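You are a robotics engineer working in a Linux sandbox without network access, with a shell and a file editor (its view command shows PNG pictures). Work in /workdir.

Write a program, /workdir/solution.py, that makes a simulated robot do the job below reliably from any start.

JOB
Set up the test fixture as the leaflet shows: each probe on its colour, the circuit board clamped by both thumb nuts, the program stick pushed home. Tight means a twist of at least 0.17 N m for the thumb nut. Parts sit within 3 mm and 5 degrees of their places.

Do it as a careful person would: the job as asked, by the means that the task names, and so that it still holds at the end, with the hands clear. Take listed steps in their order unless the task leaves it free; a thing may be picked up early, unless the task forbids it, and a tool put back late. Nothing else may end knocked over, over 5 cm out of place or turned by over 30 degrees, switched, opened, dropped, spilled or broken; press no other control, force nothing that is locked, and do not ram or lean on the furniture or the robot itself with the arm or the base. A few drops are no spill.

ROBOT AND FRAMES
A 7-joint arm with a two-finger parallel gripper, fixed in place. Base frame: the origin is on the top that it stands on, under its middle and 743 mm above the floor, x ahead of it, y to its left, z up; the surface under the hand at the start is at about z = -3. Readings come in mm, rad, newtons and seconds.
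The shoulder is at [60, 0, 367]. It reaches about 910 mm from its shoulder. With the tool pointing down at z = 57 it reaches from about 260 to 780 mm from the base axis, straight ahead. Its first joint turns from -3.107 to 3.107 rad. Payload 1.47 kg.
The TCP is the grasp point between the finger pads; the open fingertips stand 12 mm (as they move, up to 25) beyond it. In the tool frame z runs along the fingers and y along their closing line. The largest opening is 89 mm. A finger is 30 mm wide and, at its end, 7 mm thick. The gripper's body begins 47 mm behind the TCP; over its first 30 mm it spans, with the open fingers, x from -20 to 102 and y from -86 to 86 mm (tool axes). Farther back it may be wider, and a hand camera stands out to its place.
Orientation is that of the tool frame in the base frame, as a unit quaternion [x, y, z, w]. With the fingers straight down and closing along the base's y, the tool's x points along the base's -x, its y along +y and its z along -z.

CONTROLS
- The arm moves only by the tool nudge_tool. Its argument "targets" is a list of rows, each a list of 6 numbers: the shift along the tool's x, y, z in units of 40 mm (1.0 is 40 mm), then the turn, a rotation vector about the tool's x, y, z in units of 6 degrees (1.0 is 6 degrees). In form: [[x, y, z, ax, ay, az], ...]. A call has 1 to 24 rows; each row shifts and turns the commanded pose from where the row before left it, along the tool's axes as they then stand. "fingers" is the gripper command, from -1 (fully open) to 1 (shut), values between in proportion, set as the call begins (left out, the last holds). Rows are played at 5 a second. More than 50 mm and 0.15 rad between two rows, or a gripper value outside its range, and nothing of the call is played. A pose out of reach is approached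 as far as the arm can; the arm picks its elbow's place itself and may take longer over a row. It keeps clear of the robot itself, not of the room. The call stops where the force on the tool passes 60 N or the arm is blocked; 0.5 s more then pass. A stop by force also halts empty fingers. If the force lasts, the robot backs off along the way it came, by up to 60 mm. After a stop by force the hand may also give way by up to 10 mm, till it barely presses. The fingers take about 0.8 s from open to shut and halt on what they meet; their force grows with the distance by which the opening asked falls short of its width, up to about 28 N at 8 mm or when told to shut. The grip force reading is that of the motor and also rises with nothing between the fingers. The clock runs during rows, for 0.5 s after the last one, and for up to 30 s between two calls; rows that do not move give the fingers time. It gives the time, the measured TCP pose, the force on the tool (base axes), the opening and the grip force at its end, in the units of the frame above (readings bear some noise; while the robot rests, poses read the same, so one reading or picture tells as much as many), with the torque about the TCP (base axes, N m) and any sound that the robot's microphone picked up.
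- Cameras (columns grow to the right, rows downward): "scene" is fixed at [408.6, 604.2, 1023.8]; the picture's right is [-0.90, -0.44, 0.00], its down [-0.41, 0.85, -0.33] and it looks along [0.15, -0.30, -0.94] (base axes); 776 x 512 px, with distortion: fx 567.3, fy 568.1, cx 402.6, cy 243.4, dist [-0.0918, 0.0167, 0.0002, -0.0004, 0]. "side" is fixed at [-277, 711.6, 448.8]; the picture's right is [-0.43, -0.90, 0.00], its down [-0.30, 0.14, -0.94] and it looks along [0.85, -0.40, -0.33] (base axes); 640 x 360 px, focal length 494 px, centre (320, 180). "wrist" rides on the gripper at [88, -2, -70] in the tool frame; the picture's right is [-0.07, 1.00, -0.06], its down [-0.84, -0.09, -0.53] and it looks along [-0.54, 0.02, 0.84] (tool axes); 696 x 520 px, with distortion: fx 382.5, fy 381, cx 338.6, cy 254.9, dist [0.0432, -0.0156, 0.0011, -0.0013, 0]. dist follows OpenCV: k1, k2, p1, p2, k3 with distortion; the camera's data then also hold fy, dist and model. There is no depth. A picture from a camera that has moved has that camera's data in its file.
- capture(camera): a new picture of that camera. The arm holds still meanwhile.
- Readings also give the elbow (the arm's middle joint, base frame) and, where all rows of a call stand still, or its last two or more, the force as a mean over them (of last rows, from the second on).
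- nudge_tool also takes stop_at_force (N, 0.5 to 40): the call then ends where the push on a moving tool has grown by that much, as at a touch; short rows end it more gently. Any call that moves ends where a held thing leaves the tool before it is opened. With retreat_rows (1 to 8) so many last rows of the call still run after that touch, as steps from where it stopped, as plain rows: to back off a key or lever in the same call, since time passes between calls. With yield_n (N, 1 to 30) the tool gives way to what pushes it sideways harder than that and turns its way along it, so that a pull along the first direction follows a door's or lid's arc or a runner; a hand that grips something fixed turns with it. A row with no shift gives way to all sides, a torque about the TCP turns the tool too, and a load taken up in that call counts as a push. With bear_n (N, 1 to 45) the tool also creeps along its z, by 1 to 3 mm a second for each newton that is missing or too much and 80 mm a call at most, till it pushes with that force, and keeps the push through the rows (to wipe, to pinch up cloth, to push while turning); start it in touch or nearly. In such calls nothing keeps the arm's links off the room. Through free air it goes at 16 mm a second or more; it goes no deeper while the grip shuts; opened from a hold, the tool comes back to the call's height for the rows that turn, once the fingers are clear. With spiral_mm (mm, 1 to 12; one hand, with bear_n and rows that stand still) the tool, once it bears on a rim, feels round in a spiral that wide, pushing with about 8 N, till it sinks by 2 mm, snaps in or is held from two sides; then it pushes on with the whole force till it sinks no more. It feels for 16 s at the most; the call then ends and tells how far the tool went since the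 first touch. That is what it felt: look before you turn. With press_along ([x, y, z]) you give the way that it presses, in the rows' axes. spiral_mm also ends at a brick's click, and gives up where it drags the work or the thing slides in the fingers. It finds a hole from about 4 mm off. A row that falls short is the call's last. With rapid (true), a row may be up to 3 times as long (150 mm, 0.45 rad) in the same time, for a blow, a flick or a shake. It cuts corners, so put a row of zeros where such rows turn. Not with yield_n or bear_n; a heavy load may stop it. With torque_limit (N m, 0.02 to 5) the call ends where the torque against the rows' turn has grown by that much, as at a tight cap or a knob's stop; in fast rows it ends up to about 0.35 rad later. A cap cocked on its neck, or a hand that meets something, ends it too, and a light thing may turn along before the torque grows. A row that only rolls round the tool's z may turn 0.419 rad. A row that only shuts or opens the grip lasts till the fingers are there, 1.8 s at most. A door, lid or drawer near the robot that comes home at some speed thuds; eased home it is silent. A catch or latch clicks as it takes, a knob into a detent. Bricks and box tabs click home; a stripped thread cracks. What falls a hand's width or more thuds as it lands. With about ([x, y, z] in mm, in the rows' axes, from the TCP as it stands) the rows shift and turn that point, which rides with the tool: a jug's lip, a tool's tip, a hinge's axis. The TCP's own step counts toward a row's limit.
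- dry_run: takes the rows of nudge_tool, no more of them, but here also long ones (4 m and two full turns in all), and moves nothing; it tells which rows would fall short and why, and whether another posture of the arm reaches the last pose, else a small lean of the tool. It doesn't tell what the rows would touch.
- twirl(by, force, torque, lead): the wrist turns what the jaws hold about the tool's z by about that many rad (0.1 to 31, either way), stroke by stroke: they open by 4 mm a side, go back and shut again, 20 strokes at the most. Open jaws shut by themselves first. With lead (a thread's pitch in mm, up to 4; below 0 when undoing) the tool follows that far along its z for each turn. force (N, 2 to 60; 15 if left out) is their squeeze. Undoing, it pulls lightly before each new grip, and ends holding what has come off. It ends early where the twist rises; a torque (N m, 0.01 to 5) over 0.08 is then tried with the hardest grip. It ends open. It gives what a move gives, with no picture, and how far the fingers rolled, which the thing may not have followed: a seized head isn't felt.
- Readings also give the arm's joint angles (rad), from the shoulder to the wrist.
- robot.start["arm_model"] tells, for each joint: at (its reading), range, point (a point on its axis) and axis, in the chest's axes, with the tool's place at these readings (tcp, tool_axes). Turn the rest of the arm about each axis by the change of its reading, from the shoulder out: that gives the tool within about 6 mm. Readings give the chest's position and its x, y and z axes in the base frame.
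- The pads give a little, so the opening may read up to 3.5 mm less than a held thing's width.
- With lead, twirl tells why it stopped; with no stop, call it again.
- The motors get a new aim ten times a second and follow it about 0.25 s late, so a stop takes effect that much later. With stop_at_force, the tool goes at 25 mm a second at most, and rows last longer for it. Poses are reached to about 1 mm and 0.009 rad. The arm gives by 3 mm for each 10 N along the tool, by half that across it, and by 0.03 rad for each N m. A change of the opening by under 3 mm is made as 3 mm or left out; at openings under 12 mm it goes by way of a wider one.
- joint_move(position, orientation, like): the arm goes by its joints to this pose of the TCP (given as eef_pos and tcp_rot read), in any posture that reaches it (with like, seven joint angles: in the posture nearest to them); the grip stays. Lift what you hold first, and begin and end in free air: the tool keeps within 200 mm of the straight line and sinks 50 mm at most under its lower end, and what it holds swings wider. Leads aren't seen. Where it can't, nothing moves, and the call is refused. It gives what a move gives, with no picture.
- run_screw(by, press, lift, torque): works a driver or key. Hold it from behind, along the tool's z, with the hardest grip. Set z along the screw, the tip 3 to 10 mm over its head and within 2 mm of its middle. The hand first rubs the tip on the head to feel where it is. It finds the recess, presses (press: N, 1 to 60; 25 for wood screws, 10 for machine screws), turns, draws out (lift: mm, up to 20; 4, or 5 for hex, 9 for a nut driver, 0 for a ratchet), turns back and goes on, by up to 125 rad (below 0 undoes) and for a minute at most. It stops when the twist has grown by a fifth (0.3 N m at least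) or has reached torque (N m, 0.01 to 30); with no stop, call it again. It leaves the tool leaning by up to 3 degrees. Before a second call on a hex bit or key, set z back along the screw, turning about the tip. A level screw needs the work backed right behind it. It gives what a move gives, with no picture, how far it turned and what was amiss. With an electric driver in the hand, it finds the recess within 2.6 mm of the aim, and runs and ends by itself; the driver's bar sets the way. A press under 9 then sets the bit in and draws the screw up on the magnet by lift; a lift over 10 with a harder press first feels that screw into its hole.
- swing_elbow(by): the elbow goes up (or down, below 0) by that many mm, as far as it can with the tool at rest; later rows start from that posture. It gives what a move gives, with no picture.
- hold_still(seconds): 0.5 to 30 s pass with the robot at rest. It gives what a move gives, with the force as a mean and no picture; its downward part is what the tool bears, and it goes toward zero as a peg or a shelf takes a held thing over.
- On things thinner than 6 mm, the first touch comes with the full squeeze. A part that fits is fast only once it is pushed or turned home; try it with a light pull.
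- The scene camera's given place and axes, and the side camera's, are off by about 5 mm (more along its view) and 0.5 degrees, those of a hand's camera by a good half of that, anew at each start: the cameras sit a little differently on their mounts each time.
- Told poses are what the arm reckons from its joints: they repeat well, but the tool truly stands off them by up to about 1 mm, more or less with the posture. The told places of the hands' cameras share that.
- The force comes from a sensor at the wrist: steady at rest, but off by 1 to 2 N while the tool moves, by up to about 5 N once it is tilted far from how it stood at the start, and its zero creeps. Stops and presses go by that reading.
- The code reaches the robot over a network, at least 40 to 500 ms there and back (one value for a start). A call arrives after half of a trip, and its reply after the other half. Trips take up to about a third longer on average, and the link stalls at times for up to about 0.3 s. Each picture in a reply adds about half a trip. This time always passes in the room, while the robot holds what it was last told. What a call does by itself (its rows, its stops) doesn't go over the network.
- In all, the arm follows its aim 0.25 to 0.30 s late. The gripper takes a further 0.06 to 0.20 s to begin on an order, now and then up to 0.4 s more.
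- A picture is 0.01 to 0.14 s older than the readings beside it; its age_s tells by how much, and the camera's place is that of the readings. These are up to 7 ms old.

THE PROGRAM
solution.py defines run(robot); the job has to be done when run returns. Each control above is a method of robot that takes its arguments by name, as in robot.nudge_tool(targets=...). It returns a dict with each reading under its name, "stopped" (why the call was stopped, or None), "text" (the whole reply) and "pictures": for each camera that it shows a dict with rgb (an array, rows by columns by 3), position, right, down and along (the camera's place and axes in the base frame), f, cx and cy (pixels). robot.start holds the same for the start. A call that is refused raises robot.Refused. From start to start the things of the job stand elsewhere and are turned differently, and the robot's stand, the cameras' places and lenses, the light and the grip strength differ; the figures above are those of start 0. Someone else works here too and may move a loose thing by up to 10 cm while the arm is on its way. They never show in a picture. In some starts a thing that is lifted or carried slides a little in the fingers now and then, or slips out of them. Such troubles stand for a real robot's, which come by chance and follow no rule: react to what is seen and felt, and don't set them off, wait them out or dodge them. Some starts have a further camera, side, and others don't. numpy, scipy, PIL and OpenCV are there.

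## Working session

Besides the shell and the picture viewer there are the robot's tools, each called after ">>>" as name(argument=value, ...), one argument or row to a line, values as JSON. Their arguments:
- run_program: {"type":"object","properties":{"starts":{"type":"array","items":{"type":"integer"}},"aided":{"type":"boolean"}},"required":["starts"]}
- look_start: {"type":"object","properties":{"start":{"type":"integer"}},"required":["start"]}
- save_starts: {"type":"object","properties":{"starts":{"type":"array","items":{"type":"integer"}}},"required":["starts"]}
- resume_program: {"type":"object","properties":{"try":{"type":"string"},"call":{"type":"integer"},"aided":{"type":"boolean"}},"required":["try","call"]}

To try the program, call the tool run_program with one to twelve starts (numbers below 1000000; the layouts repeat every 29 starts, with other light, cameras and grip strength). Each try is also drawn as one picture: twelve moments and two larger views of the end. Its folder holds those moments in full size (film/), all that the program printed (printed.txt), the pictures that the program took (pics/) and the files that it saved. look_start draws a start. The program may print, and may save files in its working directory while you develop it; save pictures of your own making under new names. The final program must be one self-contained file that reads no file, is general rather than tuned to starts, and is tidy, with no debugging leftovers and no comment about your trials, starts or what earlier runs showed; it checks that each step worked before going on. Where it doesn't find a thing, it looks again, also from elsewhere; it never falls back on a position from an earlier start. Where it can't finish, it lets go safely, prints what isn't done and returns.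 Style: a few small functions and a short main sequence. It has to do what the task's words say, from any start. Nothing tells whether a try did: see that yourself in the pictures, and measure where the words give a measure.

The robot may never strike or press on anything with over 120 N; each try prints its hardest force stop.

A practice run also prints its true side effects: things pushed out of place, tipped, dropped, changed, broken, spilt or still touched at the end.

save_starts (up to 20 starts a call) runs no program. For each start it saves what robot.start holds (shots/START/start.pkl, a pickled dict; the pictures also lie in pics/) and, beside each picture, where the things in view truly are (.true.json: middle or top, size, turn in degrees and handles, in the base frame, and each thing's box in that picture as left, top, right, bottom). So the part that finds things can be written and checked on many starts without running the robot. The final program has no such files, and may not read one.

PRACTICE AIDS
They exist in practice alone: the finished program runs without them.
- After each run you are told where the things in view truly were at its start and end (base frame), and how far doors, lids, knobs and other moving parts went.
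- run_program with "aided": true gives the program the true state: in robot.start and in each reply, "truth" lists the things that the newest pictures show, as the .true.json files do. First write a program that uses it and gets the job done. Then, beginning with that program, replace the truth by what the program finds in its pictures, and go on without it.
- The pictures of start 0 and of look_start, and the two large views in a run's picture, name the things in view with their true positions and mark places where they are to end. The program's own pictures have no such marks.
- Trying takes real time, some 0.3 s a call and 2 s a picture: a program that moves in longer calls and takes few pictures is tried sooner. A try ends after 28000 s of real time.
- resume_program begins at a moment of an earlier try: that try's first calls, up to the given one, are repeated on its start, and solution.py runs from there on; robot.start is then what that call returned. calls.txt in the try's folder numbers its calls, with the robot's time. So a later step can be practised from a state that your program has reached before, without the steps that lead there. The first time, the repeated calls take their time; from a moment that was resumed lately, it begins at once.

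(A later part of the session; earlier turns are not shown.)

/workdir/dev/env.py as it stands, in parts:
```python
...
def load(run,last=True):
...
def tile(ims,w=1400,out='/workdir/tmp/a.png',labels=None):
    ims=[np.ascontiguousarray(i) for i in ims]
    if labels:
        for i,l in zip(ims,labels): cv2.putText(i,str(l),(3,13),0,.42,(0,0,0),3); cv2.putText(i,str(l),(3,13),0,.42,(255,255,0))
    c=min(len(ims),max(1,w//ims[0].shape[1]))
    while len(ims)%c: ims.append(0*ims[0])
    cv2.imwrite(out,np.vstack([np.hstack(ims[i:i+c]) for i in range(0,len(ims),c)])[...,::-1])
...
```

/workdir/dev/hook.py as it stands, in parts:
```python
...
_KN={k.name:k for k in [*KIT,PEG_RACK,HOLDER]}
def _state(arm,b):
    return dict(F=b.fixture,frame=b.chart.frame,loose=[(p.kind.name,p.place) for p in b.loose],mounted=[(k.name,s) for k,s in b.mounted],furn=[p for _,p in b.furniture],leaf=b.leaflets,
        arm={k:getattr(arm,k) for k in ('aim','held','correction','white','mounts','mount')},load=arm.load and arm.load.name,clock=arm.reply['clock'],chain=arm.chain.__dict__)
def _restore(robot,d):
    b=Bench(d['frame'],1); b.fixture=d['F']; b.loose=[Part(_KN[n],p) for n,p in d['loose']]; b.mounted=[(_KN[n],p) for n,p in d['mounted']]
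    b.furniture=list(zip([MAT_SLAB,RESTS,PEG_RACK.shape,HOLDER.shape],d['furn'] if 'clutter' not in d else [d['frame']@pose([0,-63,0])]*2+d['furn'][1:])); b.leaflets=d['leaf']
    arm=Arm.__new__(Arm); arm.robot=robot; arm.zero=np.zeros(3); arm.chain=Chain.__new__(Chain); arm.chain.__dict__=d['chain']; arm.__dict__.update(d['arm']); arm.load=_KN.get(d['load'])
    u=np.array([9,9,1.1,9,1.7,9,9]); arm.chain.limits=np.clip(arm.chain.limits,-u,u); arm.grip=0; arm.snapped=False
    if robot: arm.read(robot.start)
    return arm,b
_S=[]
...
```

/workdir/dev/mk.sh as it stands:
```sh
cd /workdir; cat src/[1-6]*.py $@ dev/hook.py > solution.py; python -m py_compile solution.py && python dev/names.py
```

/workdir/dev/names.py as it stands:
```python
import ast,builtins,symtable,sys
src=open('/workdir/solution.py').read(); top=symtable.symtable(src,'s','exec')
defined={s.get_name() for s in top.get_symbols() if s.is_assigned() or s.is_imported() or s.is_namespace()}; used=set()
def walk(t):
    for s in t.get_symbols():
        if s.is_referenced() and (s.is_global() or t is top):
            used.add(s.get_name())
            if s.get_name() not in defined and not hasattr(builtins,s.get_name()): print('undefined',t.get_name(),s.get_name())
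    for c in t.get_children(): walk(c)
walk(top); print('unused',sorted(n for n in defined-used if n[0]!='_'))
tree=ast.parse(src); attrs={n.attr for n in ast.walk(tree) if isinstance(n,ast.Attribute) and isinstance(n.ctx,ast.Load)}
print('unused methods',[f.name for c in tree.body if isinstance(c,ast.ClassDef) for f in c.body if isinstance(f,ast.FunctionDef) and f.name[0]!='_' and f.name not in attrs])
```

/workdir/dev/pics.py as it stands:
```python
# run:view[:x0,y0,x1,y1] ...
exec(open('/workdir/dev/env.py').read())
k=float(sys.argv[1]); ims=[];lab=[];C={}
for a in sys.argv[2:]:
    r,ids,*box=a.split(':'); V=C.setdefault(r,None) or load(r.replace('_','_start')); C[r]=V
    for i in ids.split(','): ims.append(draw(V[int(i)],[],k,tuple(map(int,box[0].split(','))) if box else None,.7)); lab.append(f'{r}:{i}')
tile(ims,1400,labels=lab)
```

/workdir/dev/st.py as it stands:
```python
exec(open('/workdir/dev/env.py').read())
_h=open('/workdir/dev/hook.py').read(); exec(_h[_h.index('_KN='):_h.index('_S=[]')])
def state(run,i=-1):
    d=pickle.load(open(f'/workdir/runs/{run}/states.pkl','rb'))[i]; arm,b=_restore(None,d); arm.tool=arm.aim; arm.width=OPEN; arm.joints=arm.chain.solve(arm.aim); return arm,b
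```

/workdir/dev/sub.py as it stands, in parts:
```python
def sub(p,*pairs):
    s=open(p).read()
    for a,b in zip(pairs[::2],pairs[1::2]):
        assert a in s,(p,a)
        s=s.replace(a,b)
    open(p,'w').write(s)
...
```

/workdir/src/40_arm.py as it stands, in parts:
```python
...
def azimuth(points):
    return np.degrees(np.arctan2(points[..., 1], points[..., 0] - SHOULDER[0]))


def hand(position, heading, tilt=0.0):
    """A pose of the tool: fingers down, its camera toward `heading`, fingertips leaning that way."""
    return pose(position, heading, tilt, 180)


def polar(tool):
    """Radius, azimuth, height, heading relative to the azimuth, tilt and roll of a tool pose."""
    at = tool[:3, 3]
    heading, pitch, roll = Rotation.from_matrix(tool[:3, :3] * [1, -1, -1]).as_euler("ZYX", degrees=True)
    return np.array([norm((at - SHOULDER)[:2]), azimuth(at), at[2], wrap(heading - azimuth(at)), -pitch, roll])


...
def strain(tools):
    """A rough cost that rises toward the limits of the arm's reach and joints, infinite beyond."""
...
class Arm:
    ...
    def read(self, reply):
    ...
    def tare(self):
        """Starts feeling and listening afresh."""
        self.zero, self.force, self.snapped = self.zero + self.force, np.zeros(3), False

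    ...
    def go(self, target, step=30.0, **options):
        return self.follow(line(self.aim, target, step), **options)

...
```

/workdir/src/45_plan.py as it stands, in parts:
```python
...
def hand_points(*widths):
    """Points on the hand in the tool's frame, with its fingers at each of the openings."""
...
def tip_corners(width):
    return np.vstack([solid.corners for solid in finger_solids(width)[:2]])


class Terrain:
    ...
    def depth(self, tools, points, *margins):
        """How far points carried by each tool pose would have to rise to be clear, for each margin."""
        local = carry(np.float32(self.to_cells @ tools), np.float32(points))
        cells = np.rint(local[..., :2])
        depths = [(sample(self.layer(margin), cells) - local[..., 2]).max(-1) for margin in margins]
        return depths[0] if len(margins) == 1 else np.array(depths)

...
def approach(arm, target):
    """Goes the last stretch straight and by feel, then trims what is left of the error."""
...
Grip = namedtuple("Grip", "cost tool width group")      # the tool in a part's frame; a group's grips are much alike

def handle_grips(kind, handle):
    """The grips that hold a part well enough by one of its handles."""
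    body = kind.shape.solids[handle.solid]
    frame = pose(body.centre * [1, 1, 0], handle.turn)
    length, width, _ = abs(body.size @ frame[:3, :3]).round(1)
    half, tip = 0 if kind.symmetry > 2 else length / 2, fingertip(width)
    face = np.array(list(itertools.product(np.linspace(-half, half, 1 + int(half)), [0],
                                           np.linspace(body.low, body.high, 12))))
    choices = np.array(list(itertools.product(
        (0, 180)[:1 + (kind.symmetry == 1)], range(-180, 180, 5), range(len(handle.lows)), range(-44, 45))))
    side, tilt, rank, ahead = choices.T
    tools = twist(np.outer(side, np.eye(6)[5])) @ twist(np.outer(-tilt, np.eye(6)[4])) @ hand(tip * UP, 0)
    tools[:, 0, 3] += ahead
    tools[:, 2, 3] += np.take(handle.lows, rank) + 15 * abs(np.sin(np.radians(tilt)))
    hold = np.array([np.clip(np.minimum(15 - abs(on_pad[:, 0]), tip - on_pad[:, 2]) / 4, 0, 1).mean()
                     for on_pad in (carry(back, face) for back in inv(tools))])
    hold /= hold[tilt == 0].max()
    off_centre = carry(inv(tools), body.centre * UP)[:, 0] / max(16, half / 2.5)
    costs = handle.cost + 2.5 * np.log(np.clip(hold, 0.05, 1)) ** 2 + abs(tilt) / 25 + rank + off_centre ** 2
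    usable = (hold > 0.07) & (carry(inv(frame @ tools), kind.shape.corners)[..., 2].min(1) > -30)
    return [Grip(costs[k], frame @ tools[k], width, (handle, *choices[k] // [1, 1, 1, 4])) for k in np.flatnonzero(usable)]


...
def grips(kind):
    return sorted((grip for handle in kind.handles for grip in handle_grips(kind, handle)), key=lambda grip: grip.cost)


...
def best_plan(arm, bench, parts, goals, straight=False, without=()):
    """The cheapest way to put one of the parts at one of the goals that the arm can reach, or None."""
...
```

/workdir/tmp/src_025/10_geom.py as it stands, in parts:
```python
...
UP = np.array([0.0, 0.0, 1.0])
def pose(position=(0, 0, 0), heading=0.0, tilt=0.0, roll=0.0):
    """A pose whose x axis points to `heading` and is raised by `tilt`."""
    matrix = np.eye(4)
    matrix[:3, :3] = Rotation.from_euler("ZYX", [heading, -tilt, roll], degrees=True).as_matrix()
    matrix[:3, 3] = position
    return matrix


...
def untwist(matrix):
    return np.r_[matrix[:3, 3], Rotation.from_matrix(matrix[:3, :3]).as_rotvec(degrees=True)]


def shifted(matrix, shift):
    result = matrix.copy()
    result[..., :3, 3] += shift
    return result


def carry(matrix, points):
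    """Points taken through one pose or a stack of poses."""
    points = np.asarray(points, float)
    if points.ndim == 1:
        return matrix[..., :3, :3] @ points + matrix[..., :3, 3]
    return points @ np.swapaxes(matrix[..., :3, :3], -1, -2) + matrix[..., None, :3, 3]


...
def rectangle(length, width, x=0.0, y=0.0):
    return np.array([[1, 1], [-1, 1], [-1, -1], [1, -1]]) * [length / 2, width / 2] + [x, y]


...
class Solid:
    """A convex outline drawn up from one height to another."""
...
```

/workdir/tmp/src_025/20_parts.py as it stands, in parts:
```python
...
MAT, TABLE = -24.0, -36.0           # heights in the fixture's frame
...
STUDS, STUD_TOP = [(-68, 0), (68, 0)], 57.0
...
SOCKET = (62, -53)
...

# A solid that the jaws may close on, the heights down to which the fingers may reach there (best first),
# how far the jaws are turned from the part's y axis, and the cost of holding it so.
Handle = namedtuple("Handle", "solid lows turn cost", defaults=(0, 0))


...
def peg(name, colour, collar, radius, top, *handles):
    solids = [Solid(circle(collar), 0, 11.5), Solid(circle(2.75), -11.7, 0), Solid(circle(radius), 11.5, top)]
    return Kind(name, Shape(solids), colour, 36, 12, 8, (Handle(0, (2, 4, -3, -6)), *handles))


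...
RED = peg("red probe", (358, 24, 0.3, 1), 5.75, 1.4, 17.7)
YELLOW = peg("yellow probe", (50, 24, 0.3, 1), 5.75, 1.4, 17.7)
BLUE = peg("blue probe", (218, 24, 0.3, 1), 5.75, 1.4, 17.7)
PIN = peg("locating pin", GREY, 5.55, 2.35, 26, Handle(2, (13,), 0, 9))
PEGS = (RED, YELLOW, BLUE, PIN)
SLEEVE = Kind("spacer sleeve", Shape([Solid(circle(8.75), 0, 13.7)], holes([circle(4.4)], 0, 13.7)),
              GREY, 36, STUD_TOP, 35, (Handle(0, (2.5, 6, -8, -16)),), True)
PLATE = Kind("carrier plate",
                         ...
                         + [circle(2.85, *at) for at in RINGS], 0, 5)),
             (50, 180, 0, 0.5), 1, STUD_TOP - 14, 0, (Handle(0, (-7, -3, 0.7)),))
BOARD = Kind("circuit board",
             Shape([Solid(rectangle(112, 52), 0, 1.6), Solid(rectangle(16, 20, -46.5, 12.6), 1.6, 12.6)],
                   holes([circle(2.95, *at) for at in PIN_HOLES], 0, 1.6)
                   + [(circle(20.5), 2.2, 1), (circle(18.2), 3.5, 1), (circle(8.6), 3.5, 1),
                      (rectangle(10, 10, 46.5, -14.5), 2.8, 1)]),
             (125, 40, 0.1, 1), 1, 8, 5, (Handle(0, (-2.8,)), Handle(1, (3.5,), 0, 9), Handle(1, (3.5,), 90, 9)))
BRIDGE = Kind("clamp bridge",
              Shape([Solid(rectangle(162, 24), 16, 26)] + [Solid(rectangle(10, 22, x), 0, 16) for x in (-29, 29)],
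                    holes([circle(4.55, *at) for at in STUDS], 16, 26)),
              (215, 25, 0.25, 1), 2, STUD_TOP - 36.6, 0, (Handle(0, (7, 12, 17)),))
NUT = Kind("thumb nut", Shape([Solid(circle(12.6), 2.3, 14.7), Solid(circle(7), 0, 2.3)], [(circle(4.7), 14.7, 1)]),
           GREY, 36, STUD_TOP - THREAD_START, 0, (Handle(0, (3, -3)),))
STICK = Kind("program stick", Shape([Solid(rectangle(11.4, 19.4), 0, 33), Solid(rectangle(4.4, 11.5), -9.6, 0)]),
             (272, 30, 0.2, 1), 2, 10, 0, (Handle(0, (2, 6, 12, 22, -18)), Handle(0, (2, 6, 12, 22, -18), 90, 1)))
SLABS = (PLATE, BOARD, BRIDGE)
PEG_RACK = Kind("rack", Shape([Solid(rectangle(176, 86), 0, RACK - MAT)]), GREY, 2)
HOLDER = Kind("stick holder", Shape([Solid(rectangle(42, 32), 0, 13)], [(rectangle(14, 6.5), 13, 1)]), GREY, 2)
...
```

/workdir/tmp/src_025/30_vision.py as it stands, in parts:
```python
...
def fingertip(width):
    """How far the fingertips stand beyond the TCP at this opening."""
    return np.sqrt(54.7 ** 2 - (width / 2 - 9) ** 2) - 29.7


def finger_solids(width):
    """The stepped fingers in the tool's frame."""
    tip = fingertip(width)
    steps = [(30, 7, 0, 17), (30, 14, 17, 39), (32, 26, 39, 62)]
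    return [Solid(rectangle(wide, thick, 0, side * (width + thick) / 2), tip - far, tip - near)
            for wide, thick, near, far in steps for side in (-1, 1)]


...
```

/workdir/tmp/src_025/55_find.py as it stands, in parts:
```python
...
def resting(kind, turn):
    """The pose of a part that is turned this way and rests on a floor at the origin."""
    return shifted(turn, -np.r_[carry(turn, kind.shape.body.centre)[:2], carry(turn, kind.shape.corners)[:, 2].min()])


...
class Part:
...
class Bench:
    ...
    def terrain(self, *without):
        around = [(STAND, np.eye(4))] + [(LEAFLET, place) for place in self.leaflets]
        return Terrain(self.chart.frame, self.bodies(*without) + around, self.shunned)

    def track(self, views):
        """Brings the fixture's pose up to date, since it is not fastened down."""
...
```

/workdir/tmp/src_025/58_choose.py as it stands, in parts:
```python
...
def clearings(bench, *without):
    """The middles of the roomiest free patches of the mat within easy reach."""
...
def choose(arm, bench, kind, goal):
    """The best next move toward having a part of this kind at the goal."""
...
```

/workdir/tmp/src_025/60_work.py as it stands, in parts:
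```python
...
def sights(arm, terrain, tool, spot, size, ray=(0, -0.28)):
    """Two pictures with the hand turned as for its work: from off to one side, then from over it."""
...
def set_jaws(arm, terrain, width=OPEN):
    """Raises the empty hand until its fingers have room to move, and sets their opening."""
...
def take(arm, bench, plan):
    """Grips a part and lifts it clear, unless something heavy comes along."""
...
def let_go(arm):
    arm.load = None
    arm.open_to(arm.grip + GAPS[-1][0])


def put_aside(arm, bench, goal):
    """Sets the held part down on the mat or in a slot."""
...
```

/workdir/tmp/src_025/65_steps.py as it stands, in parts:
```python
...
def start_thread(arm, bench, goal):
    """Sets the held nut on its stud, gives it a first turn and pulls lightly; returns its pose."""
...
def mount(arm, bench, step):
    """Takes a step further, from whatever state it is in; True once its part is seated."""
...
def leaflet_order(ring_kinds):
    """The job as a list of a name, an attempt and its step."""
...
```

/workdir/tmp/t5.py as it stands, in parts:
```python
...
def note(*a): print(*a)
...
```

```bash
cd /workdir && cut -c1-330 runs/028_start49/log.txt; cat > tmp/t8.py <<'E'
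exec(open('/workdir/dev/st.py').read())
arm,b=state('025_start49',12); V=load('025_start49')
p=choose(arm,b,BOARD,b.fixture@pose(19*UP)); print(p.part.kind.name,p.cost,p.opening,untwist(p.grip))
T=p.part.place@p.grip; t=b.terrain(p.part)
print(polar(T),t.depth(T,hand_points(p.width,p.opening),0,1,2,3,5))
br=[q for q in b.loose if q.kind is BRIDGE][0]
for s in finger_solids(p.opening)[:4]: print(carry(inv(br.place)@T,s.corners).round(1)[4:].tolist())
E
python tmp/t8.py
```

```text
[0] == circuit board 3.75 True 658.70 | seen (-0.1 0.4 -0.3 0 0 -0.2) 0.59 0.56 | met (0.8 0.4 6) (-0.2 -0.5 1.6) (6 -3 -2) stopped in row 6: the force on the tool  (-0.1 0.2 0 2.9 0.1 -0.1 -0.1)
[2] !! the hand met something on its way down
[2] == circuit board 8.75 True 673.00 | seen (0.1 -0.1 0.1 0 0 0) 0.60 0.56 | met (1.5 -0.1 6.2) (-0.2 -0.2 1.1) (3 -1 -2) stopped in row 5: the force on the tool  (-0.1 0.2 0 2.9 0 0 -0.1)
[4] !! the hand met something on its way down
[4] == circuit board 9.78 True 685.30 | seen (0.1 -0.1 -0.3 0 0 0.3) 0.61 0.59 | deeper (-0.4 0.1 -0.2) | grip 19.90 (0 0.1 -0.1) | weight -0.70 | hold (-0.4 0.3 0) (0.1 -0.2 -0.1) 0.57 (-0.2 0.4 -0.2) (0.3 0 -0.1) 0.57 | fixture (0.1 -0.2 0.1 0.1) 0.58 | place 0.71 0.00 | press (-0.2 0 2.5) (-0.1 0 0.1) | down (0 -0.1 -0.5) (-0
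circuit board 3.752980336596823 68.0 [  0.     0.    19.49   0.   180.     0.  ]
[257.69  -2.8   39.79   2.57  -0.    -0.  ] [-3.54 -3.54 -3.54 -3.54 13.46]
[[19.2, -23.2, 12.5], [-10.6, -26.4, 12.5], [-11.3, -19.5, 12.5], [18.5, -16.3, 12.5]]
[[27.2, -97.8, 12.5], [-2.6, -101.0, 12.5], [-3.4, -94.0, 12.5], [26.5, -90.9, 12.5]]
[[19.2, -23.2, 29.5], [-10.6, -26.4, 29.5], [-12.1, -12.5, 29.5], [17.7, -9.3, 29.5]]
[[27.9, -104.8, 29.5], [-1.9, -108.0, 29.5], [-3.4, -94.0, 29.5], [26.5, -90.9, 29.5]]
```

```bash
cd /workdir && cat > dev/prof.py <<'E'
def run(robot):
    arm,bench=_restore(robot,_pk.load(open('/workdir/runs/025_start49/states.pkl','rb'))[0])
    for W,X in ((30,0),(68,0),(30,16)):
        set_jaws(arm,bench.terrain(),W); w=arm.width; print('W',w,'X',X)
        for d in (5,8,9.5,11,12.5,15,18,22,27):
            def at(z): return bench.fixture@hand([-68-X,-(4+w/2+d),STUD_TOP+fingertip(w)+z],180)
            if d in (5,12.5):
                bench.track(sights(arm,bench.terrain(),at(0),carry(bench.fixture,[0,-15,0]),130))
            arm.go(at(4),8); approach(arm,at(4)); arm.tare()
            s=arm.go(at(-45),1.5,stop_at_force=2.5)
            e=carry(inv(bench.fixture),arm.tool[:3,3])-carry(inv(bench.fixture),at(0)[:3,3])
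            print(' thick %.1f depth %.1f'%(d-e[1],-e[2]),arm.force,bool(s))
            arm.go(at(4),8)
    raise SystemExit
E
sh dev/mk.sh dev/prof.py
```

```text
unused []
unused methods []
```

>>> resume_program(
  try="025_start49",
  call=56,
  aided=true,
)

```text
start 49: the program ran to its end; ended at 409 s after 218 calls; force stops 0; side effects: none; picture: runs/029_start49/film.png
truly, at the start (base frame, mm): red probe middle [838.0, 212.0, 26.0], turned 3.0 degrees; yellow probe middle [747.0, 204.0, 26.0], turned 56.0 degrees; blue probe middle [793.0, 208.0, 26.0], turned 49.0 degrees; blue probe middle [751.0, 155.0, 26.0], turned 66.0 degrees; red probe middle [842.0, 162.0, 26.0], turned 52.0 degrees; yellow probe middle [796.0, 158.0, 26.0], turned -157.0 degrees; locating pin middle [701.0, 201.0, 30.0], turned -29.0 degrees; locating pin middle [705.0, 151.0, 30.0], turned 14.0 degrees; spacer sleeve middle [533.0, -54.0, 15.0], turned -162.0 degrees; spacer sleeve middle [554.0, 215.0, 15.0], turned -89.0 degrees; carrier plate middle [783.0, 23.0, 23.0], turned 36.0 degrees; circuit board middle [317.0, -13.0, 27.0], turned 180.0 degrees; clamp bridge middle [316.0, 46.0, 21.0], turned -6.0 degrees; thumb nut middle [509.0, 218.0, 16.0], turned 73.0 degrees; thumb nut middle [342.0, 207.0, 16.0], turned 12.0 degrees; program stick middle [295.0, 103.0, 14.0], turned 70.0 degrees
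truly, at the end (base frame, mm): red probe middle [838.0, 212.0, 26.0], turned 3.0 degrees; yellow probe middle [747.0, 204.0, 26.0], turned 56.0 degrees; blue probe middle [793.0, 208.0, 26.0], turned 49.0 degrees; blue probe middle [751.0, 155.0, 26.0], turned 66.0 degrees; red probe middle [842.0, 162.0, 26.0], turned 52.0 degrees; yellow probe middle [796.0, 158.0, 26.0], turned -157.0 degrees; locating pin middle [701.0, 201.0, 30.0], turned -29.0 degrees; locating pin middle [705.0, 151.0, 30.0], turned 14.0 degrees; spacer sleeve middle [533.0, -54.0, 15.0], turned -162.0 degrees; spacer sleeve middle [554.0, 215.0, 15.0], turned -89.0 degrees; carrier plate middle [783.0, 23.0, 23.0], turned 36.0 degrees; circuit board middle [317.0, -13.0, 27.0], turned 180.0 degrees; clamp bridge middle [316.0, 46.0, 21.0], turned -6.0 degrees; thumb nut middle [509.0, 218.0, 16.0], turned 73.0 degrees; thumb nut middle [342.0, 207.0, 16.0], turned 12.0 degrees; program stick middle [295.0, 103.0, 14.0], turned 70.0 degrees
W 30.5 X 0
 thick 4.7 depth -1.2 [-0.3  0.1  0.6] True
 thick 8.4 depth 6.9 [-0.4  0.1  0.4] True
 thick 9.1 depth 6.3 [-0.2 -0.1  0.4] True
 thick 11.6 depth 6.5 [-0.3  0.1  0.6] True
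 thick 12.3 depth 6.2 [0.1 0.  0.3] True
 thick 15.3 depth 40.5 [-0.3  0.4 -0. ] True
 thick 18.7 depth 44.1 [-0.1  0.8  0.7] True
 thick 22.2 depth 45.5 [0.  0.  0.1] False
 thick 27.2 depth 45.7 [-0.1  0.2  0.1] False
W 68.4 X 0
 thick 5.1 depth -1.0 [-0.1  0.2  0.4] True
 thick 8.6 depth 6.1 [-0.2  0.3  0.7] True
 thick 9.0 depth 6.8 [-0.2  0.   0.8] True
 thick 11.4 depth 5.9 [-0.2  0.   0.6] True
 thick 12.8 depth 6.8 [-0.5  0.   0.5] True
 thick 15.3 depth 41.4 [-0.2  0.6  0.4] True
 thick 18.1 depth 44.3 [-0.4  1.   2. ] False
 thick 22.3 depth 44.7 [0.1 0.  0.2] False
 thick 27.4 depth 45.9 [0.1 0.1 0.3] False
W 30.5 X 16
 thick 5.0 depth -0.5 [0.6 0.2 0.1] True
 thick 7.7 depth 42.7 [ 1.9 -0.1 -0.8] True
 thick 9.1 depth 42.2 [ 1.   0.  -0.7] True
 thick 11.7 depth 43.4 [ 1.5 -0.2 -0.7] True
 thick 12.7 depth 42.6 [ 0.8  0.3 -0.3] True
 thick 14.6 depth 42.7 [0.3 0.4 0. ] True
 thick 17.3 depth 45.4 [-0.3  0.1  0. ] False
 thick 22.0 depth 45.5 [ 0.  -0.1  0.2] False
 thick 27.1 depth 45.6 [0.  0.  0.2] False
real 285 cpu 3 MB 179
```

```bash
cd /workdir && python - <<'E'
exec(open('dev/sub.py').read())
sub('src/30_vision.py','steps = [(30, 7, 0, 17), (30, 14, 17, 39), (32, 26, 39, 62)]','steps = [(30, 7, 0, 39), (23, 14, 7, 39), (32, 26, 39, 62)]')
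E
cat > tmp/t9.py <<'E'
exec(open('/workdir/dev/st.py').read())
import os
new=finger_solids
def old(width):
    tip = fingertip(width)
    return [Solid(rectangle(wide, thick, 0, side * (width + thick) / 2), tip - far, tip - near) for wide, thick, near, far in [(30, 7, 0, 17), (30, 14, 17, 39), (32, 26, 39, 62)] for side in (-1, 1)]
R=[r for r in sorted(glob.glob('/workdir/runs/019_*')+glob.glob('/workdir/runs/02[125]_*')) if os.path.exists(r+'/states.pkl')][int(sys.argv[1])::2]
for r in R:
    r=r.split('/')[-1]; S=pickle.load(open(f'/workdir/runs/{r}/states.pkl','rb')); out=[]
    for i in range(1,len(S)):
        if i+1<len(S):
            if len(S[i+1]['mounted'])==len(S[i]['mounted']): continue
            n,seat=S[i+1]['mounted'][-1]; k=_KN[n]
        elif len(S[i]['mounted'])==15: k,seat=STICK,pose([*SOCKET,0],90)
        else: continue
        c=[]
        for f in (old,new):
            finger_solids=f; hand_points.cache_clear(); tip_corners.cache_clear()
            arm,b=state(r,i)
            try: p=choose(arm,b,k,b.fixture@seat); c.append((round(float(p.cost),1),'' if p.final else '*'))
            except Lost: c.append((99,''))
        if abs(c[0][0]-c[1][0])>2: out.append('%d %s %s%s>%s%s'%(i,k.name.split()[-1],*c[0],*c[1]))
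    print(r,*out,sep=' | ',flush=True)
E
python - <<'E'
exec(open('/workdir/dev/st.py').read())
V=load('025_start49'); ims=[]
for i in (85,21,23,89):
    v=V[i]; im=v.rgb.copy(); e=cv2.morphologyEx(v.open_area,cv2.MORPH_GRADIENT,np.ones((2,2),np.uint8)); im[e>0]=(255,0,0); ims.append(im[260:])
tile(ims)
E
export OMP_NUM_THREADS=1; (timeout 560 python tmp/t9.py 0 > tmp/o0.txt &  timeout 560 python tmp/t9.py 1 > tmp/o1.txt; wait); cat tmp/o0.txt tmp/o1.txt
```

```text
019_start1
019_start2
021_start11
021_start13 | 8 pin 3.7>5.9
021_start15
022_start17 | 8 pin 3.4>6.0
022_start23 | 8 pin 5.9>8.1
022_start27 | 8 pin 6.0>8.3
025_start19 | 8 pin 4.6>7.1
025_start22
025_start27
019_start10
019_start6 | 8 pin 3.1>5.8
021_start12 | 8 pin 3.4>6.1
021_start14 | 17 stick 19.8>29.4*
021_start16
022_start18
022_start25
022_start28
025_start21
025_start26
025_start49 | 8 pin 3.4>6.1 | 12 board 3.8>6.8
025_start8 | 8 pin 3.9>6.2 | 17 stick 37.4*>65.1*
```

View /workdir/tmp/a.png

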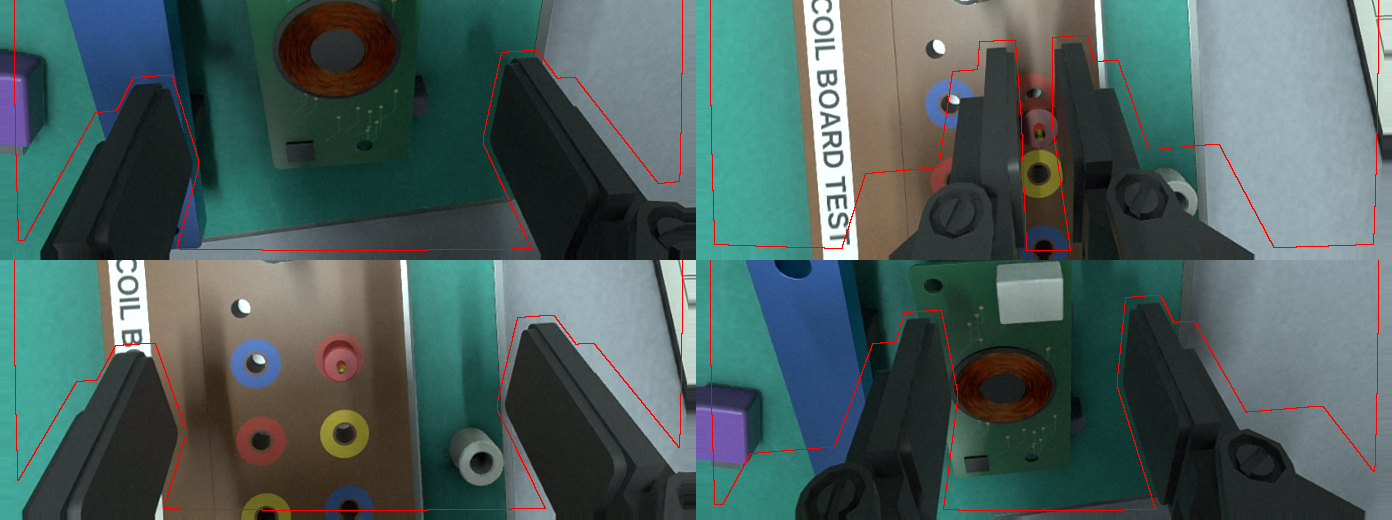

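```bash
cd /workdir && cat > tmp/t8.py <<'E'
exec(open('/workdir/dev/st.py').read())
ims=[]
for r in ('025_start8','021_start14'):
    arm,b=state(r,17); V=load(r)
    p=choose(arm,b,STICK,b.fixture@pose([*SOCKET,0],90)); print(p.part.kind.name,p.cost,p.width,p.opening,untwist(p.grip),p.final)
    t=b.terrain(p.part)
    for T in (p.part.place@p.grip,p.goal@p.grip):
        print(polar(T),strain(T),t.depth(T,hand_points(p.width,p.opening),-2,0,1,2,3,5))
    print(untwist(inv(b.fixture)@p.part.place),untwist(inv(b.fixture)@p.goal))
    i=[i for i in range(len(V)) if 'look_closer' in V.L[i]['tag'] and 'turn_nut' in V.L[i-1]['tag']][-1]
    ims+=[V[i].rgb]
tile(ims)
E
python tmp/t8.py; grep stick runs/025_start8/log.txt | cut -c1-200
```

```text
program stick 65.08147936521392 19.4 26.4 [ 25.67  -0.    -5.07  -0.   -45.    -0.  ] False
[307.68  50.65  34.11 -80.51  45.2    1.54] 2.0556204417085078 [-1.84  3.6   3.6   3.6   5.56 22.63]
[423.65  22.26  34.84   7.74  45.    -0.  ] 0.13554784535463324 [-3.09 -3.09 -3.09 -3.09 -3.09 -3.09]
[ 237.46 -197.51  -19.14  -21.29  -87.83  -19.7 ] [  37.72 -133.65  -18.44   25.54  -87.34   25.54]
program stick 29.40105401349234 19.4 26.4 [  25.49   -0.      7.55  103.24    0.   -147.45] False
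[287.41  32.9   32.3  -12.54 -19.88   0.83] 0.045454642793931126 [-1.68 -1.11 -0.92  5.57  5.57  6.84]
[454.5   20.73  32.98   9.27 -20.    -0.  ] 0.028221906518047846 [-2.57 -2.57 -2.57 -2.57 -2.57 -2.57]
[ 189.89 -129.67  -18.3  -113.25  -26.67 -113.38] [   8.04 -153.26  -17.65 -106.87  -34.36 -106.87]
[133] == program stick 37.39 False 1354.30 | seen (0.8 -0.2 -0.1 -0.6 0 0) 0.60 0.56 | deeper (0.2 0.3 0.6) | grip 20.10 (0 0.7 0.2) | weight -0.50 | hold (0.1 -0.2 -0.1) (-0.1 0.3 0) 0.58 (0.3 -0.3 -
[136] == program stick 10.99 True 1405.80 | seen (-0.2 0.2 0 0.1 0 0) 0.61 0.65 | deeper (0.2 0.4 -1.6) | grip 20.10 (-0.1 0.1 0.6) | weight -0.59 | refused joint_move it found no way there; nothing m
```

View /workdir/tmp/a.png

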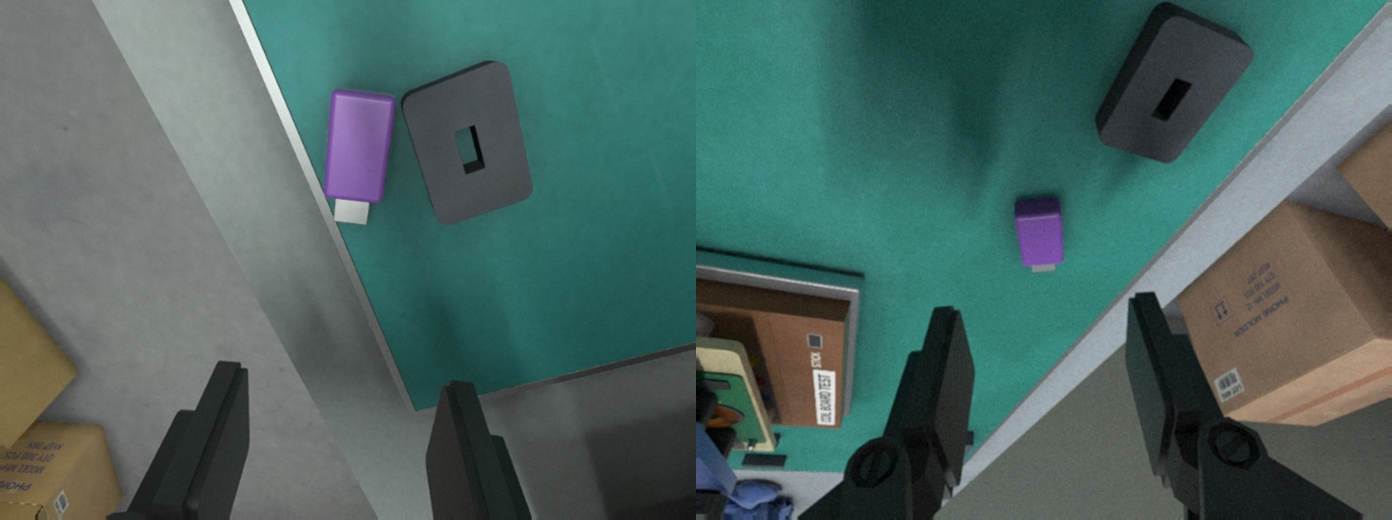

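```bash
cd /workdir && python - <<'E'
exec(open('dev/sub.py').read())
sub('src/20_parts.py','''# A solid that the jaws may close on, the heights down to which the fingers may reach there (best first),
# how far the jaws are turned from the part's y axis, and the cost of holding it so.
Handle = namedtuple("Handle", "solid lows turn cost", defaults=(0, 0))
''','''# The solids that the jaws may close on, the heights down to which the fingers may reach there (best first),
# the turn from the part's frame to one with the jaws along y, and the cost of holding it so.
Handle = namedtuple("Handle", "solids lows turn cost", defaults=(pose(), 0))
CROSSWISE, ENDWISE = pose(heading=90), pose(roll=90)
''',
'(Handle(0, (2, 4, -3, -6)), *handles))','(Handle([0], (2, 4, -3, -6)), Handle([1, 2], (-4,), ENDWISE, 14), *handles))',
'Handle(2, (13,), 0, 9)','Handle([2], (13,), cost=9)',
'(Handle(0, (2.5, 6, -8, -16)),)','(Handle([0], (2.5, 6, -8, -16)), Handle([0], (-6, 4), ENDWISE, 10))',
'Handle(0, (-7, -3, 0.7))','Handle([0], (-7, -3, 0.7))',
'1, 8, 5, (Handle(0, (-2.8,)), Handle(1, (3.5,), 0, 9), Handle(1, (3.5,), 90, 9)))','1, 8, 5,\n             (Handle([0], (-2.8,)), Handle([1], (3.5,), cost=9), Handle([1], (3.5,), CROSSWISE, 9)))',
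'Handle(0, (7, 12, 17))','Handle([0], (7, 12, 17))',
'(Handle(0, (3, -3)),)','(Handle([0], (3, -3)), Handle([0, 1], (-8, 1), ENDWISE, 10))',
'2, 10, 0, (Handle(0, (2, 6, 12, 22, -18)), Handle(0, (2, 6, 12, 22, -18), 90, 1)))','2, 10, 0,\n             (Handle([0], (2, 6, 12, 22, -18)), Handle([0], (2, 6, 12, 22, -18), CROSSWISE, 1),\n              Handle([0, 1], (-15, -7, -23), ENDWISE, 10)))')
sub('src/45_plan.py','''    body = kind.shape.solids[handle.solid]
    frame = pose(body.centre * [1, 1, 0], handle.turn)
    length, width, _ = abs(body.size @ frame[:3, :3]).round(1)
''','''    corners = np.vstack([kind.shape.solids[index].corners for index in handle.solids]) @ handle.turn[:3, :3]
    middle, (length, width, height) = (corners.min(0) + corners.max(0)) / 2, np.ptp(corners, axis=0).round(1)
    frame = handle.turn @ pose(middle * [1, 1, 0])
''','np.linspace(body.low, body.high, 12))))','middle[2] + np.linspace(-height, height, 12) / 2)))','carry(inv(tools), body.centre * UP)','carry(inv(tools), middle * UP)')
E
python tmp/t8.py; for r in runs/01[2-9]_* runs/02[125]_*; do [ -f $r/log.txt ] && echo -n "${r#runs/}:$(grep SLIP $r/log.txt | sed -E 's/.*== ([a-z]+ [a-z]+).*\((.*)\)$/ \1/' | tr '\n' ' '); "; done
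```

```text
012_start22:; 012_start4: blue probe ; 013_start22:; 014_start22:; 015_start22:; 016_start0:; 016_start4:; 016_start7:[115] !! the arm did not get through | SLIP stopped in row 7: the held thing left the tool; the commanded pose is now the measured one (439.4 155.4 103.6) ; 016_start9: locating pin  locating pin  spacer sleeve [175] !! the hand met something on its way down | SLIP the held thing left the tool; the commanded pose is now the measured one (650.8 145.6 60.1) ; 017_start22:; 017_start26:; 017_start33:; 017_start8: program stick ; 018_start1: program stick ; 018_start22:; 018_start26: program stick  program stick ; 018_start8:; 019_start1: blue probe ; 019_start10: blue probe  program stick ; 019_start2:; 019_start6: yellow probe ; 021_start11: circuit board ; 021_start12:; 021_start13:; 021_start14:; 021_start15: thumb nut ; 021_start16:; 022_start17:; 022_start18:; 022_start19: red probe ; 022_start23:; 022_start25:; 022_start27:; 022_start28:; 022_start49:; 025_start19:; 025_start21:; 025_start22:; 025_start26:; 025_start27:; 025_start49:; 025_start6: thumb nut ; 025_start8: carrier plate ; Traceback (most recent call last):
  File "/workdir/tmp/t8.py", line 5, in <module>
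    p=choose(arm,b,STICK,b.fixture@pose([*SOCKET,0],90)); print(p.part.kind.name,p.cost,p.width,p.opening,untwist(p.grip),p.final)
  File "/workdir/src/58_choose.py", line 75, in choose
    options = [best_plan(arm, bench, parts, [goal], kind is NUT)]
               ~~~~~~~~~^^^^^^^^^^^^^^^^^^^^^^^^^^^^^^^^^^^^^^^^
  File "/workdir/src/45_plan.py", line 222, in best_plan
    for plan in plans(part, goals, bench.terrain(part, *without), straight)]
                ~~~~~^^^^^^^^^^^^^^^^^^^^^^^^^^^^^^^^^^^^^^^^^^^^^^^^^^^^^^
  File "/workdir/src/45_plan.py", line 184, in plans
    if group in seen or cost > limit - 2:
       ^^^^^^^^^^^^^
TypeError: unhashable type: 'list'
```

```bash
cd /workdir && python - <<'E'
exec(open('dev/sub.py').read())
sub('src/45_plan.py','def handle_grips(kind, handle):','def handle_grips(kind, number, handle):',
'''    return [Grip(costs[k], frame @ tools[k], width, (handle, *choices[k] // [1, 1, 1, 4])) for k in np.flatnonzero(usable)]''',
'''    return [Grip(costs[k], frame @ tools[k], width, (number, *choices[k] // [1, 1, 1, 4]))
            for k in np.flatnonzero(usable)]''',
'''    return sorted((grip for handle in kind.handles for grip in handle_grips(kind, handle)), key=lambda grip: grip.cost)''',
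'''    return sorted((grip for pair in enumerate(kind.handles) for grip in handle_grips(kind, *pair)),
                  key=lambda grip: grip.cost)''')
E
python tmp/t8.py; python dev/callno.py 025_start22; python dev/trk.py 025_start6 "thumb nut" 94 130; python dev/trk.py 021_start15 "thumb nut" 90 130 | cut -c1-150; python dev/pics.py 0.62 025_6:122,123,125
```

```text
program stick 33.3172358810056 42.6 58.6 [ 20.6   -8.    11.7  -69.28 -69.28  69.28] False
[ 319.08   47.96   29.25 -166.72   -1.09    0.21] 2.927893162548762 [-1.8  -1.8  -1.8  -1.8  -1.8  11.02]
[360.89  27.95  29.76 -27.95   0.     0.  ] 0.06988071001547035 [-2.7 -2.7 -2.7 -2.7 -2.7 -2.7]
[ 237.46 -197.51  -19.14  -21.29  -87.83  -19.7 ] [ 107.07 -124.94  -18.44   71.2   -68.03   71.2 ]
program stick 27.617637625986404 42.6 58.6 [ 20.6   -0.    11.7  -69.28 -69.28  69.28] False
[283.39  33.1   27.4   76.97   0.78  -0.12] 0.19480090381004256 [-1.76 -1.76 -1.76 -1.76 -1.76 -1.76]
[367.78  25.61  28.09 -25.61   0.     0.  ] 0.06403224477887505 [-2.7 -2.7 -2.7 -2.7 -2.7 -2.7]
[ 189.89 -129.67  -18.3  -113.25  -26.67 -113.38] [ 105.83 -126.15  -17.65   73.42  -66.52   73.42]
[(0, 0, '59'), (1, 0, '87'), (2, 1, '126'), (3, 2, '167'), (4, 3, '203'), (5, 4, '248'), (6, 5, '287'), (7, 6, '334'), (8, 7, '373'), (9, 8, '420'), (10, 9, '471'), (11, 10, '551'), (12, 11, '602'), (13, 12, '638'), (14, 13, '671'), (15, 14, '732'), (16, 15, '797'), (17, 15, '825')]
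94 look_from<sights [447  99 184] (403, 296, 16, 0) (353, 238, 16, 0)
98 look_from<overlook [480  85 200] (461, 185, 19, 30) (353, 238, 16, 0)
116 look_from<sights [476 105 147] (462, 185, 19, 29) (476, 105, 126, 0)
117 sights<bring [536  95 140] (462, 185, 19, 29) (536, 95, 119, 0)
118 turn_nut<run_down [536  94 138] (462, 185, 19, 29) (536, 95, 93, 0)
119 turn_nut<run_down [536  95 135] (462, 185, 19, 29) (536, 94, 89, 0)
120 look_from<sights [499  81 158] (462, 185, 19, 28) (536, 94, 86, 0)
124 put_aside<fetch [354 259  48] (345, 252, 29, 28) (536, 94, 86, 0)
125 look_from<sights [322 224  96] (340, 249, 16, 0) (536, 94, 86, 0)
129 look_from<sights [477 105 146] (477, 106, 126, 0) (536, 94, 86, 0)
90 sights<look_closer [223 154 156] (447, 204, 16, 0) (356, 229, 16, 0)
98 overlook<survey [485  57 194] (444, 203, 16, 0) (356, 229, 16, 0)
116 sights<bring [469  51 142] (468, 51, 122, 0) (356, 229, 16, 0)
117 sights<bring [545  44 139] (545, 44, 119, 0) (356, 229, 16, 0)
118 turn_nut<run_down [545  43 138] (545, 43, 93, 0) (356, 229, 16, 0)
119 turn_nut<run_down [545  43 136] (545, 43, 89, 0) (356, 229, 16, 0)
120 sights<inspect [504  45 153] (545, 42, 86, 0) (356, 229, 16, 0)
124 sights<bring [469  51 141] (545, 42, 86, 0) (469, 52, 121, 1)
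125 sights<bring [408  54 138] (545, 42, 86, 0) (409, 55, 118, 0)
126 turn_nut<run_down [409  54 138] (544, 42, 86, 0) (409, 54, 93, 0)
127 turn_nut<run_down [409  54 135] (544, 42, 86, 0) (409, 54, 89, 0)
128 sights<inspect [368  54 153] (544, 42, 86, 0) (408, 54, 86, 0)
```

View /workdir/tmp/a.png

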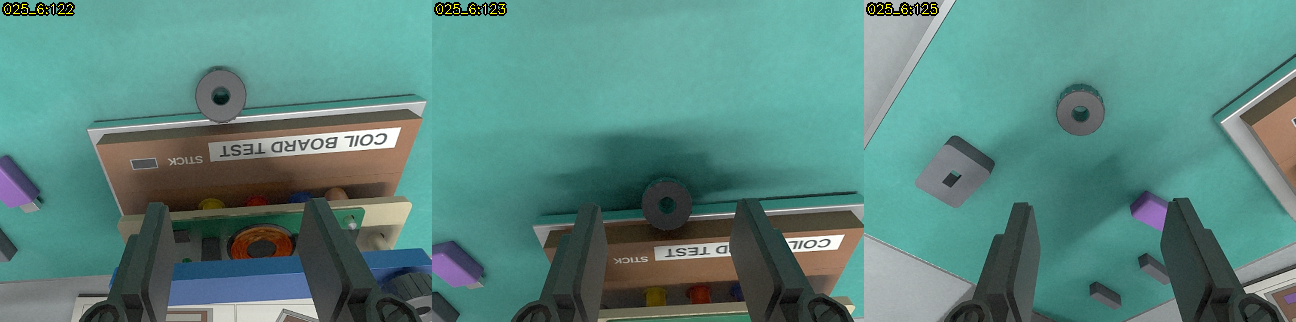

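```bash
cd /workdir && cat > dev/flip.py <<'E'
def run(robot):
    arm,bench=_restore(robot,_pk.load(open('/workdir/runs/025_start22/states.pkl','rb'))[14])
    part=[p for p in bench.loose if p.kind is NUT][0]
    for tilt in (90,180):
        goals=[shifted(resting(NUT,pose(heading=h,tilt=tilt)),s) for s in clearings(bench,part) for h in range(0,360,30)]
        plan=best_plan(arm,bench,[part],goals); note("==","flip",plan.cost)
        take(arm,bench,plan); put_aside(arm,bench,plan.goal); part=bench.loose[-1]
    set_jaws(arm,bench.terrain()); _S.append(_state(arm,bench))
    c=carry(part.place,NUT.shape.body.centre)
    for tilt in (0,-20,50):
        sights(arm,bench.terrain(),hand(c+25*UP,azimuth(c),tilt),c,25)
    part.place=pose([*c[:2],bench.fixture[2,3]+MAT])
    step=leaflet_order([RED,YELLOW,BLUE]*2)[13][2]
    plan=best_plan(arm,bench,[part],[bench.fixture@step.seat],True); note("==","on")
    take(arm,bench,plan)
    bench.loose.append(Part(NUT, start_thread(arm, bench, plan.goal))); let_go(arm)
    print(mount(arm,bench,step))
    raise SystemExit
E
sh dev/mk.sh dev/flip.py
```

```text
unused []
unused methods []
```

>>> resume_program(
  try="025_start22",
  call=671,
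  aided=true,
)

```text
start 22: the program crashed; ended at 872 s after 29 calls; force stops 0; side effects: fixture nut is still touched; picture: runs/030_start22/film.png
truly, at the start (base frame, mm): red probe middle [688.0, 324.0, 29.0], turned 163.0 degrees; yellow probe middle [734.0, 325.0, 29.0], turned -74.0 degrees; blue probe middle [782.0, 254.0, 29.0], turned 35.0 degrees; blue probe middle [734.0, 275.0, 29.0], turned -40.0 degrees; red probe middle [642.0, 273.0, 29.0], turned -145.0 degrees; yellow probe middle [642.0, 323.0, 29.0], turned -74.0 degrees; locating pin middle [693.0, 250.0, 31.0], turned 54.0 degrees; locating pin middle [780.0, 325.0, 33.0], turned -172.0 degrees; spacer sleeve middle [434.0, 40.0, 8.0], turned -16.0 degrees; spacer sleeve middle [305.0, 193.0, 19.0], turned 111.0 degrees; carrier plate middle [714.0, 136.0, 26.0], turned -158.0 degrees; circuit board middle [261.0, 114.0, 30.0], turned 168.0 degrees; clamp bridge middle [354.0, 264.0, 25.0], turned -93.0 degrees; thumb nut middle [423.0, 332.0, 19.0], turned 167.0 degrees; thumb nut middle [276.0, 334.0, 19.0], turned 22.0 degrees; program stick middle [241.0, 302.0, 36.0], turned -174.0 degrees
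truly, at the end (base frame, mm): red probe middle [478.0, 163.0, 39.0], turned 153.0 degrees; yellow probe middle [450.0, 162.0, 39.0], turned 55.0 degrees; blue probe middle [506.0, 163.0, 39.0], turned 34.0 degrees; blue probe middle [451.0, 132.0, 39.0], turned -49.0 degrees; red probe middle [507.0, 133.0, 39.0], turned -152.0 degrees; yellow probe middle [479.0, 133.0, 39.0], turned -84.0 degrees; locating pin middle [526.0, 167.0, 43.0], turned 14.0 degrees; locating pin middle [432.0, 138.0, 43.0], turned -31.0 degrees; spacer sleeve middle [411.0, 147.0, 43.0], turned 25.0 degrees; spacer sleeve middle [546.0, 149.0, 43.0], turned 50.0 degrees; carrier plate middle [478.0, 147.0, 52.0], turned -179.0 degrees; circuit board middle [478.0, 147.0, 61.0], turned -179.0 degrees; clamp bridge middle [479.0, 148.0, 69.0], turned -179.0 degrees; thumb nut middle [481.0, 287.0, 25.0], turned -60.0 degrees; thumb nut middle [276.0, 334.0, 19.0], turned 22.0 degrees; program stick middle [241.0, 302.0, 36.0], turned -174.0 degrees
real 67 cpu 24 MB 457
Traceback (most recent call last):
  File "solution.py", line 1886, in run
    try: _run(Tap())
         ~~~~^^^^^^^
  File "solution.py", line 1854, in run
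    plan=best_plan(arm,bench,[part],goals); note("==","flip",plan.cost)
                                                             ^^^^^^^^^
AttributeError: 'NoneType' object has no attribute 'cost'
```

```bash
cd /workdir && python - <<'E'
exec(open('dev/sub.py').read())
sub('src/20_parts.py','(Handle([0], (3, -3)), Handle([0, 1], (-8, 1), ENDWISE, 10))','(Handle([0], (3, -3, -8)), Handle([0, 1], (-8, 1), ENDWISE, 10))')
E
sh dev/mk.sh dev/flip.py
```

```text
unused []
unused methods []
```

>>> resume_program(
  try="025_start22",
  call=671,
  aided=true,
)

```text
start 22: the program crashed; ended at 871 s after 29 calls; force stops 0; side effects: fixture nut is still touched; picture: runs/031_start22/film.png
truly, at the start (base frame, mm): red probe middle [688.0, 324.0, 29.0], turned 163.0 degrees; yellow probe middle [734.0, 325.0, 29.0], turned -74.0 degrees; blue probe middle [782.0, 254.0, 29.0], turned 35.0 degrees; blue probe middle [734.0, 275.0, 29.0], turned -40.0 degrees; red probe middle [642.0, 273.0, 29.0], turned -145.0 degrees; yellow probe middle [642.0, 323.0, 29.0], turned -74.0 degrees; locating pin middle [693.0, 250.0, 31.0], turned 54.0 degrees; locating pin middle [780.0, 325.0, 33.0], turned -172.0 degrees; spacer sleeve middle [434.0, 40.0, 8.0], turned -16.0 degrees; spacer sleeve middle [305.0, 193.0, 19.0], turned 111.0 degrees; carrier plate middle [714.0, 136.0, 26.0], turned -158.0 degrees; circuit board middle [261.0, 114.0, 30.0], turned 168.0 degrees; clamp bridge middle [354.0, 264.0, 25.0], turned -93.0 degrees; thumb nut middle [423.0, 332.0, 19.0], turned 167.0 degrees; thumb nut middle [276.0, 334.0, 19.0], turned 22.0 degrees; program stick middle [241.0, 302.0, 36.0], turned -174.0 degrees
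truly, at the end (base frame, mm): red probe middle [478.0, 163.0, 39.0], turned 153.0 degrees; yellow probe middle [450.0, 162.0, 39.0], turned 55.0 degrees; blue probe middle [506.0, 163.0, 39.0], turned 34.0 degrees; blue probe middle [451.0, 132.0, 39.0], turned -49.0 degrees; red probe middle [507.0, 133.0, 39.0], turned -152.0 degrees; yellow probe middle [479.0, 133.0, 39.0], turned -84.0 degrees; locating pin middle [526.0, 167.0, 43.0], turned 14.0 degrees; spacer sleeve middle [411.0, 147.0, 43.0], turned 25.0 degrees; carrier plate middle [478.0, 147.0, 52.0], turned -179.0 degrees; circuit board middle [478.0, 147.0, 61.0], turned -179.0 degrees; clamp bridge middle [479.0, 148.0, 69.0], turned -179.0 degrees; thumb nut middle [479.0, 287.0, 25.0], turned -59.0 degrees; thumb nut middle [276.0, 334.0, 19.0], turned 22.0 degrees; program stick middle [241.0, 302.0, 36.0], turned -174.0 degrees; test fixture pallet middle [477.0, 210.0, 13.0], turned -179.0 degrees; fixture base middle [478.0, 161.0, 53.0], turned -179.0 degrees
real 69 cpu 28 MB 459
Traceback (most recent call last):
  File "solution.py", line 1886, in run
    try: _run(Tap())
         ~~~~^^^^^^^
  File "solution.py", line 1854, in run
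    plan=best_plan(arm,bench,[part],goals); note("==","flip",plan.cost)
                                                             ^^^^^^^^^
AttributeError: 'NoneType' object has no attribute 'cost'
```

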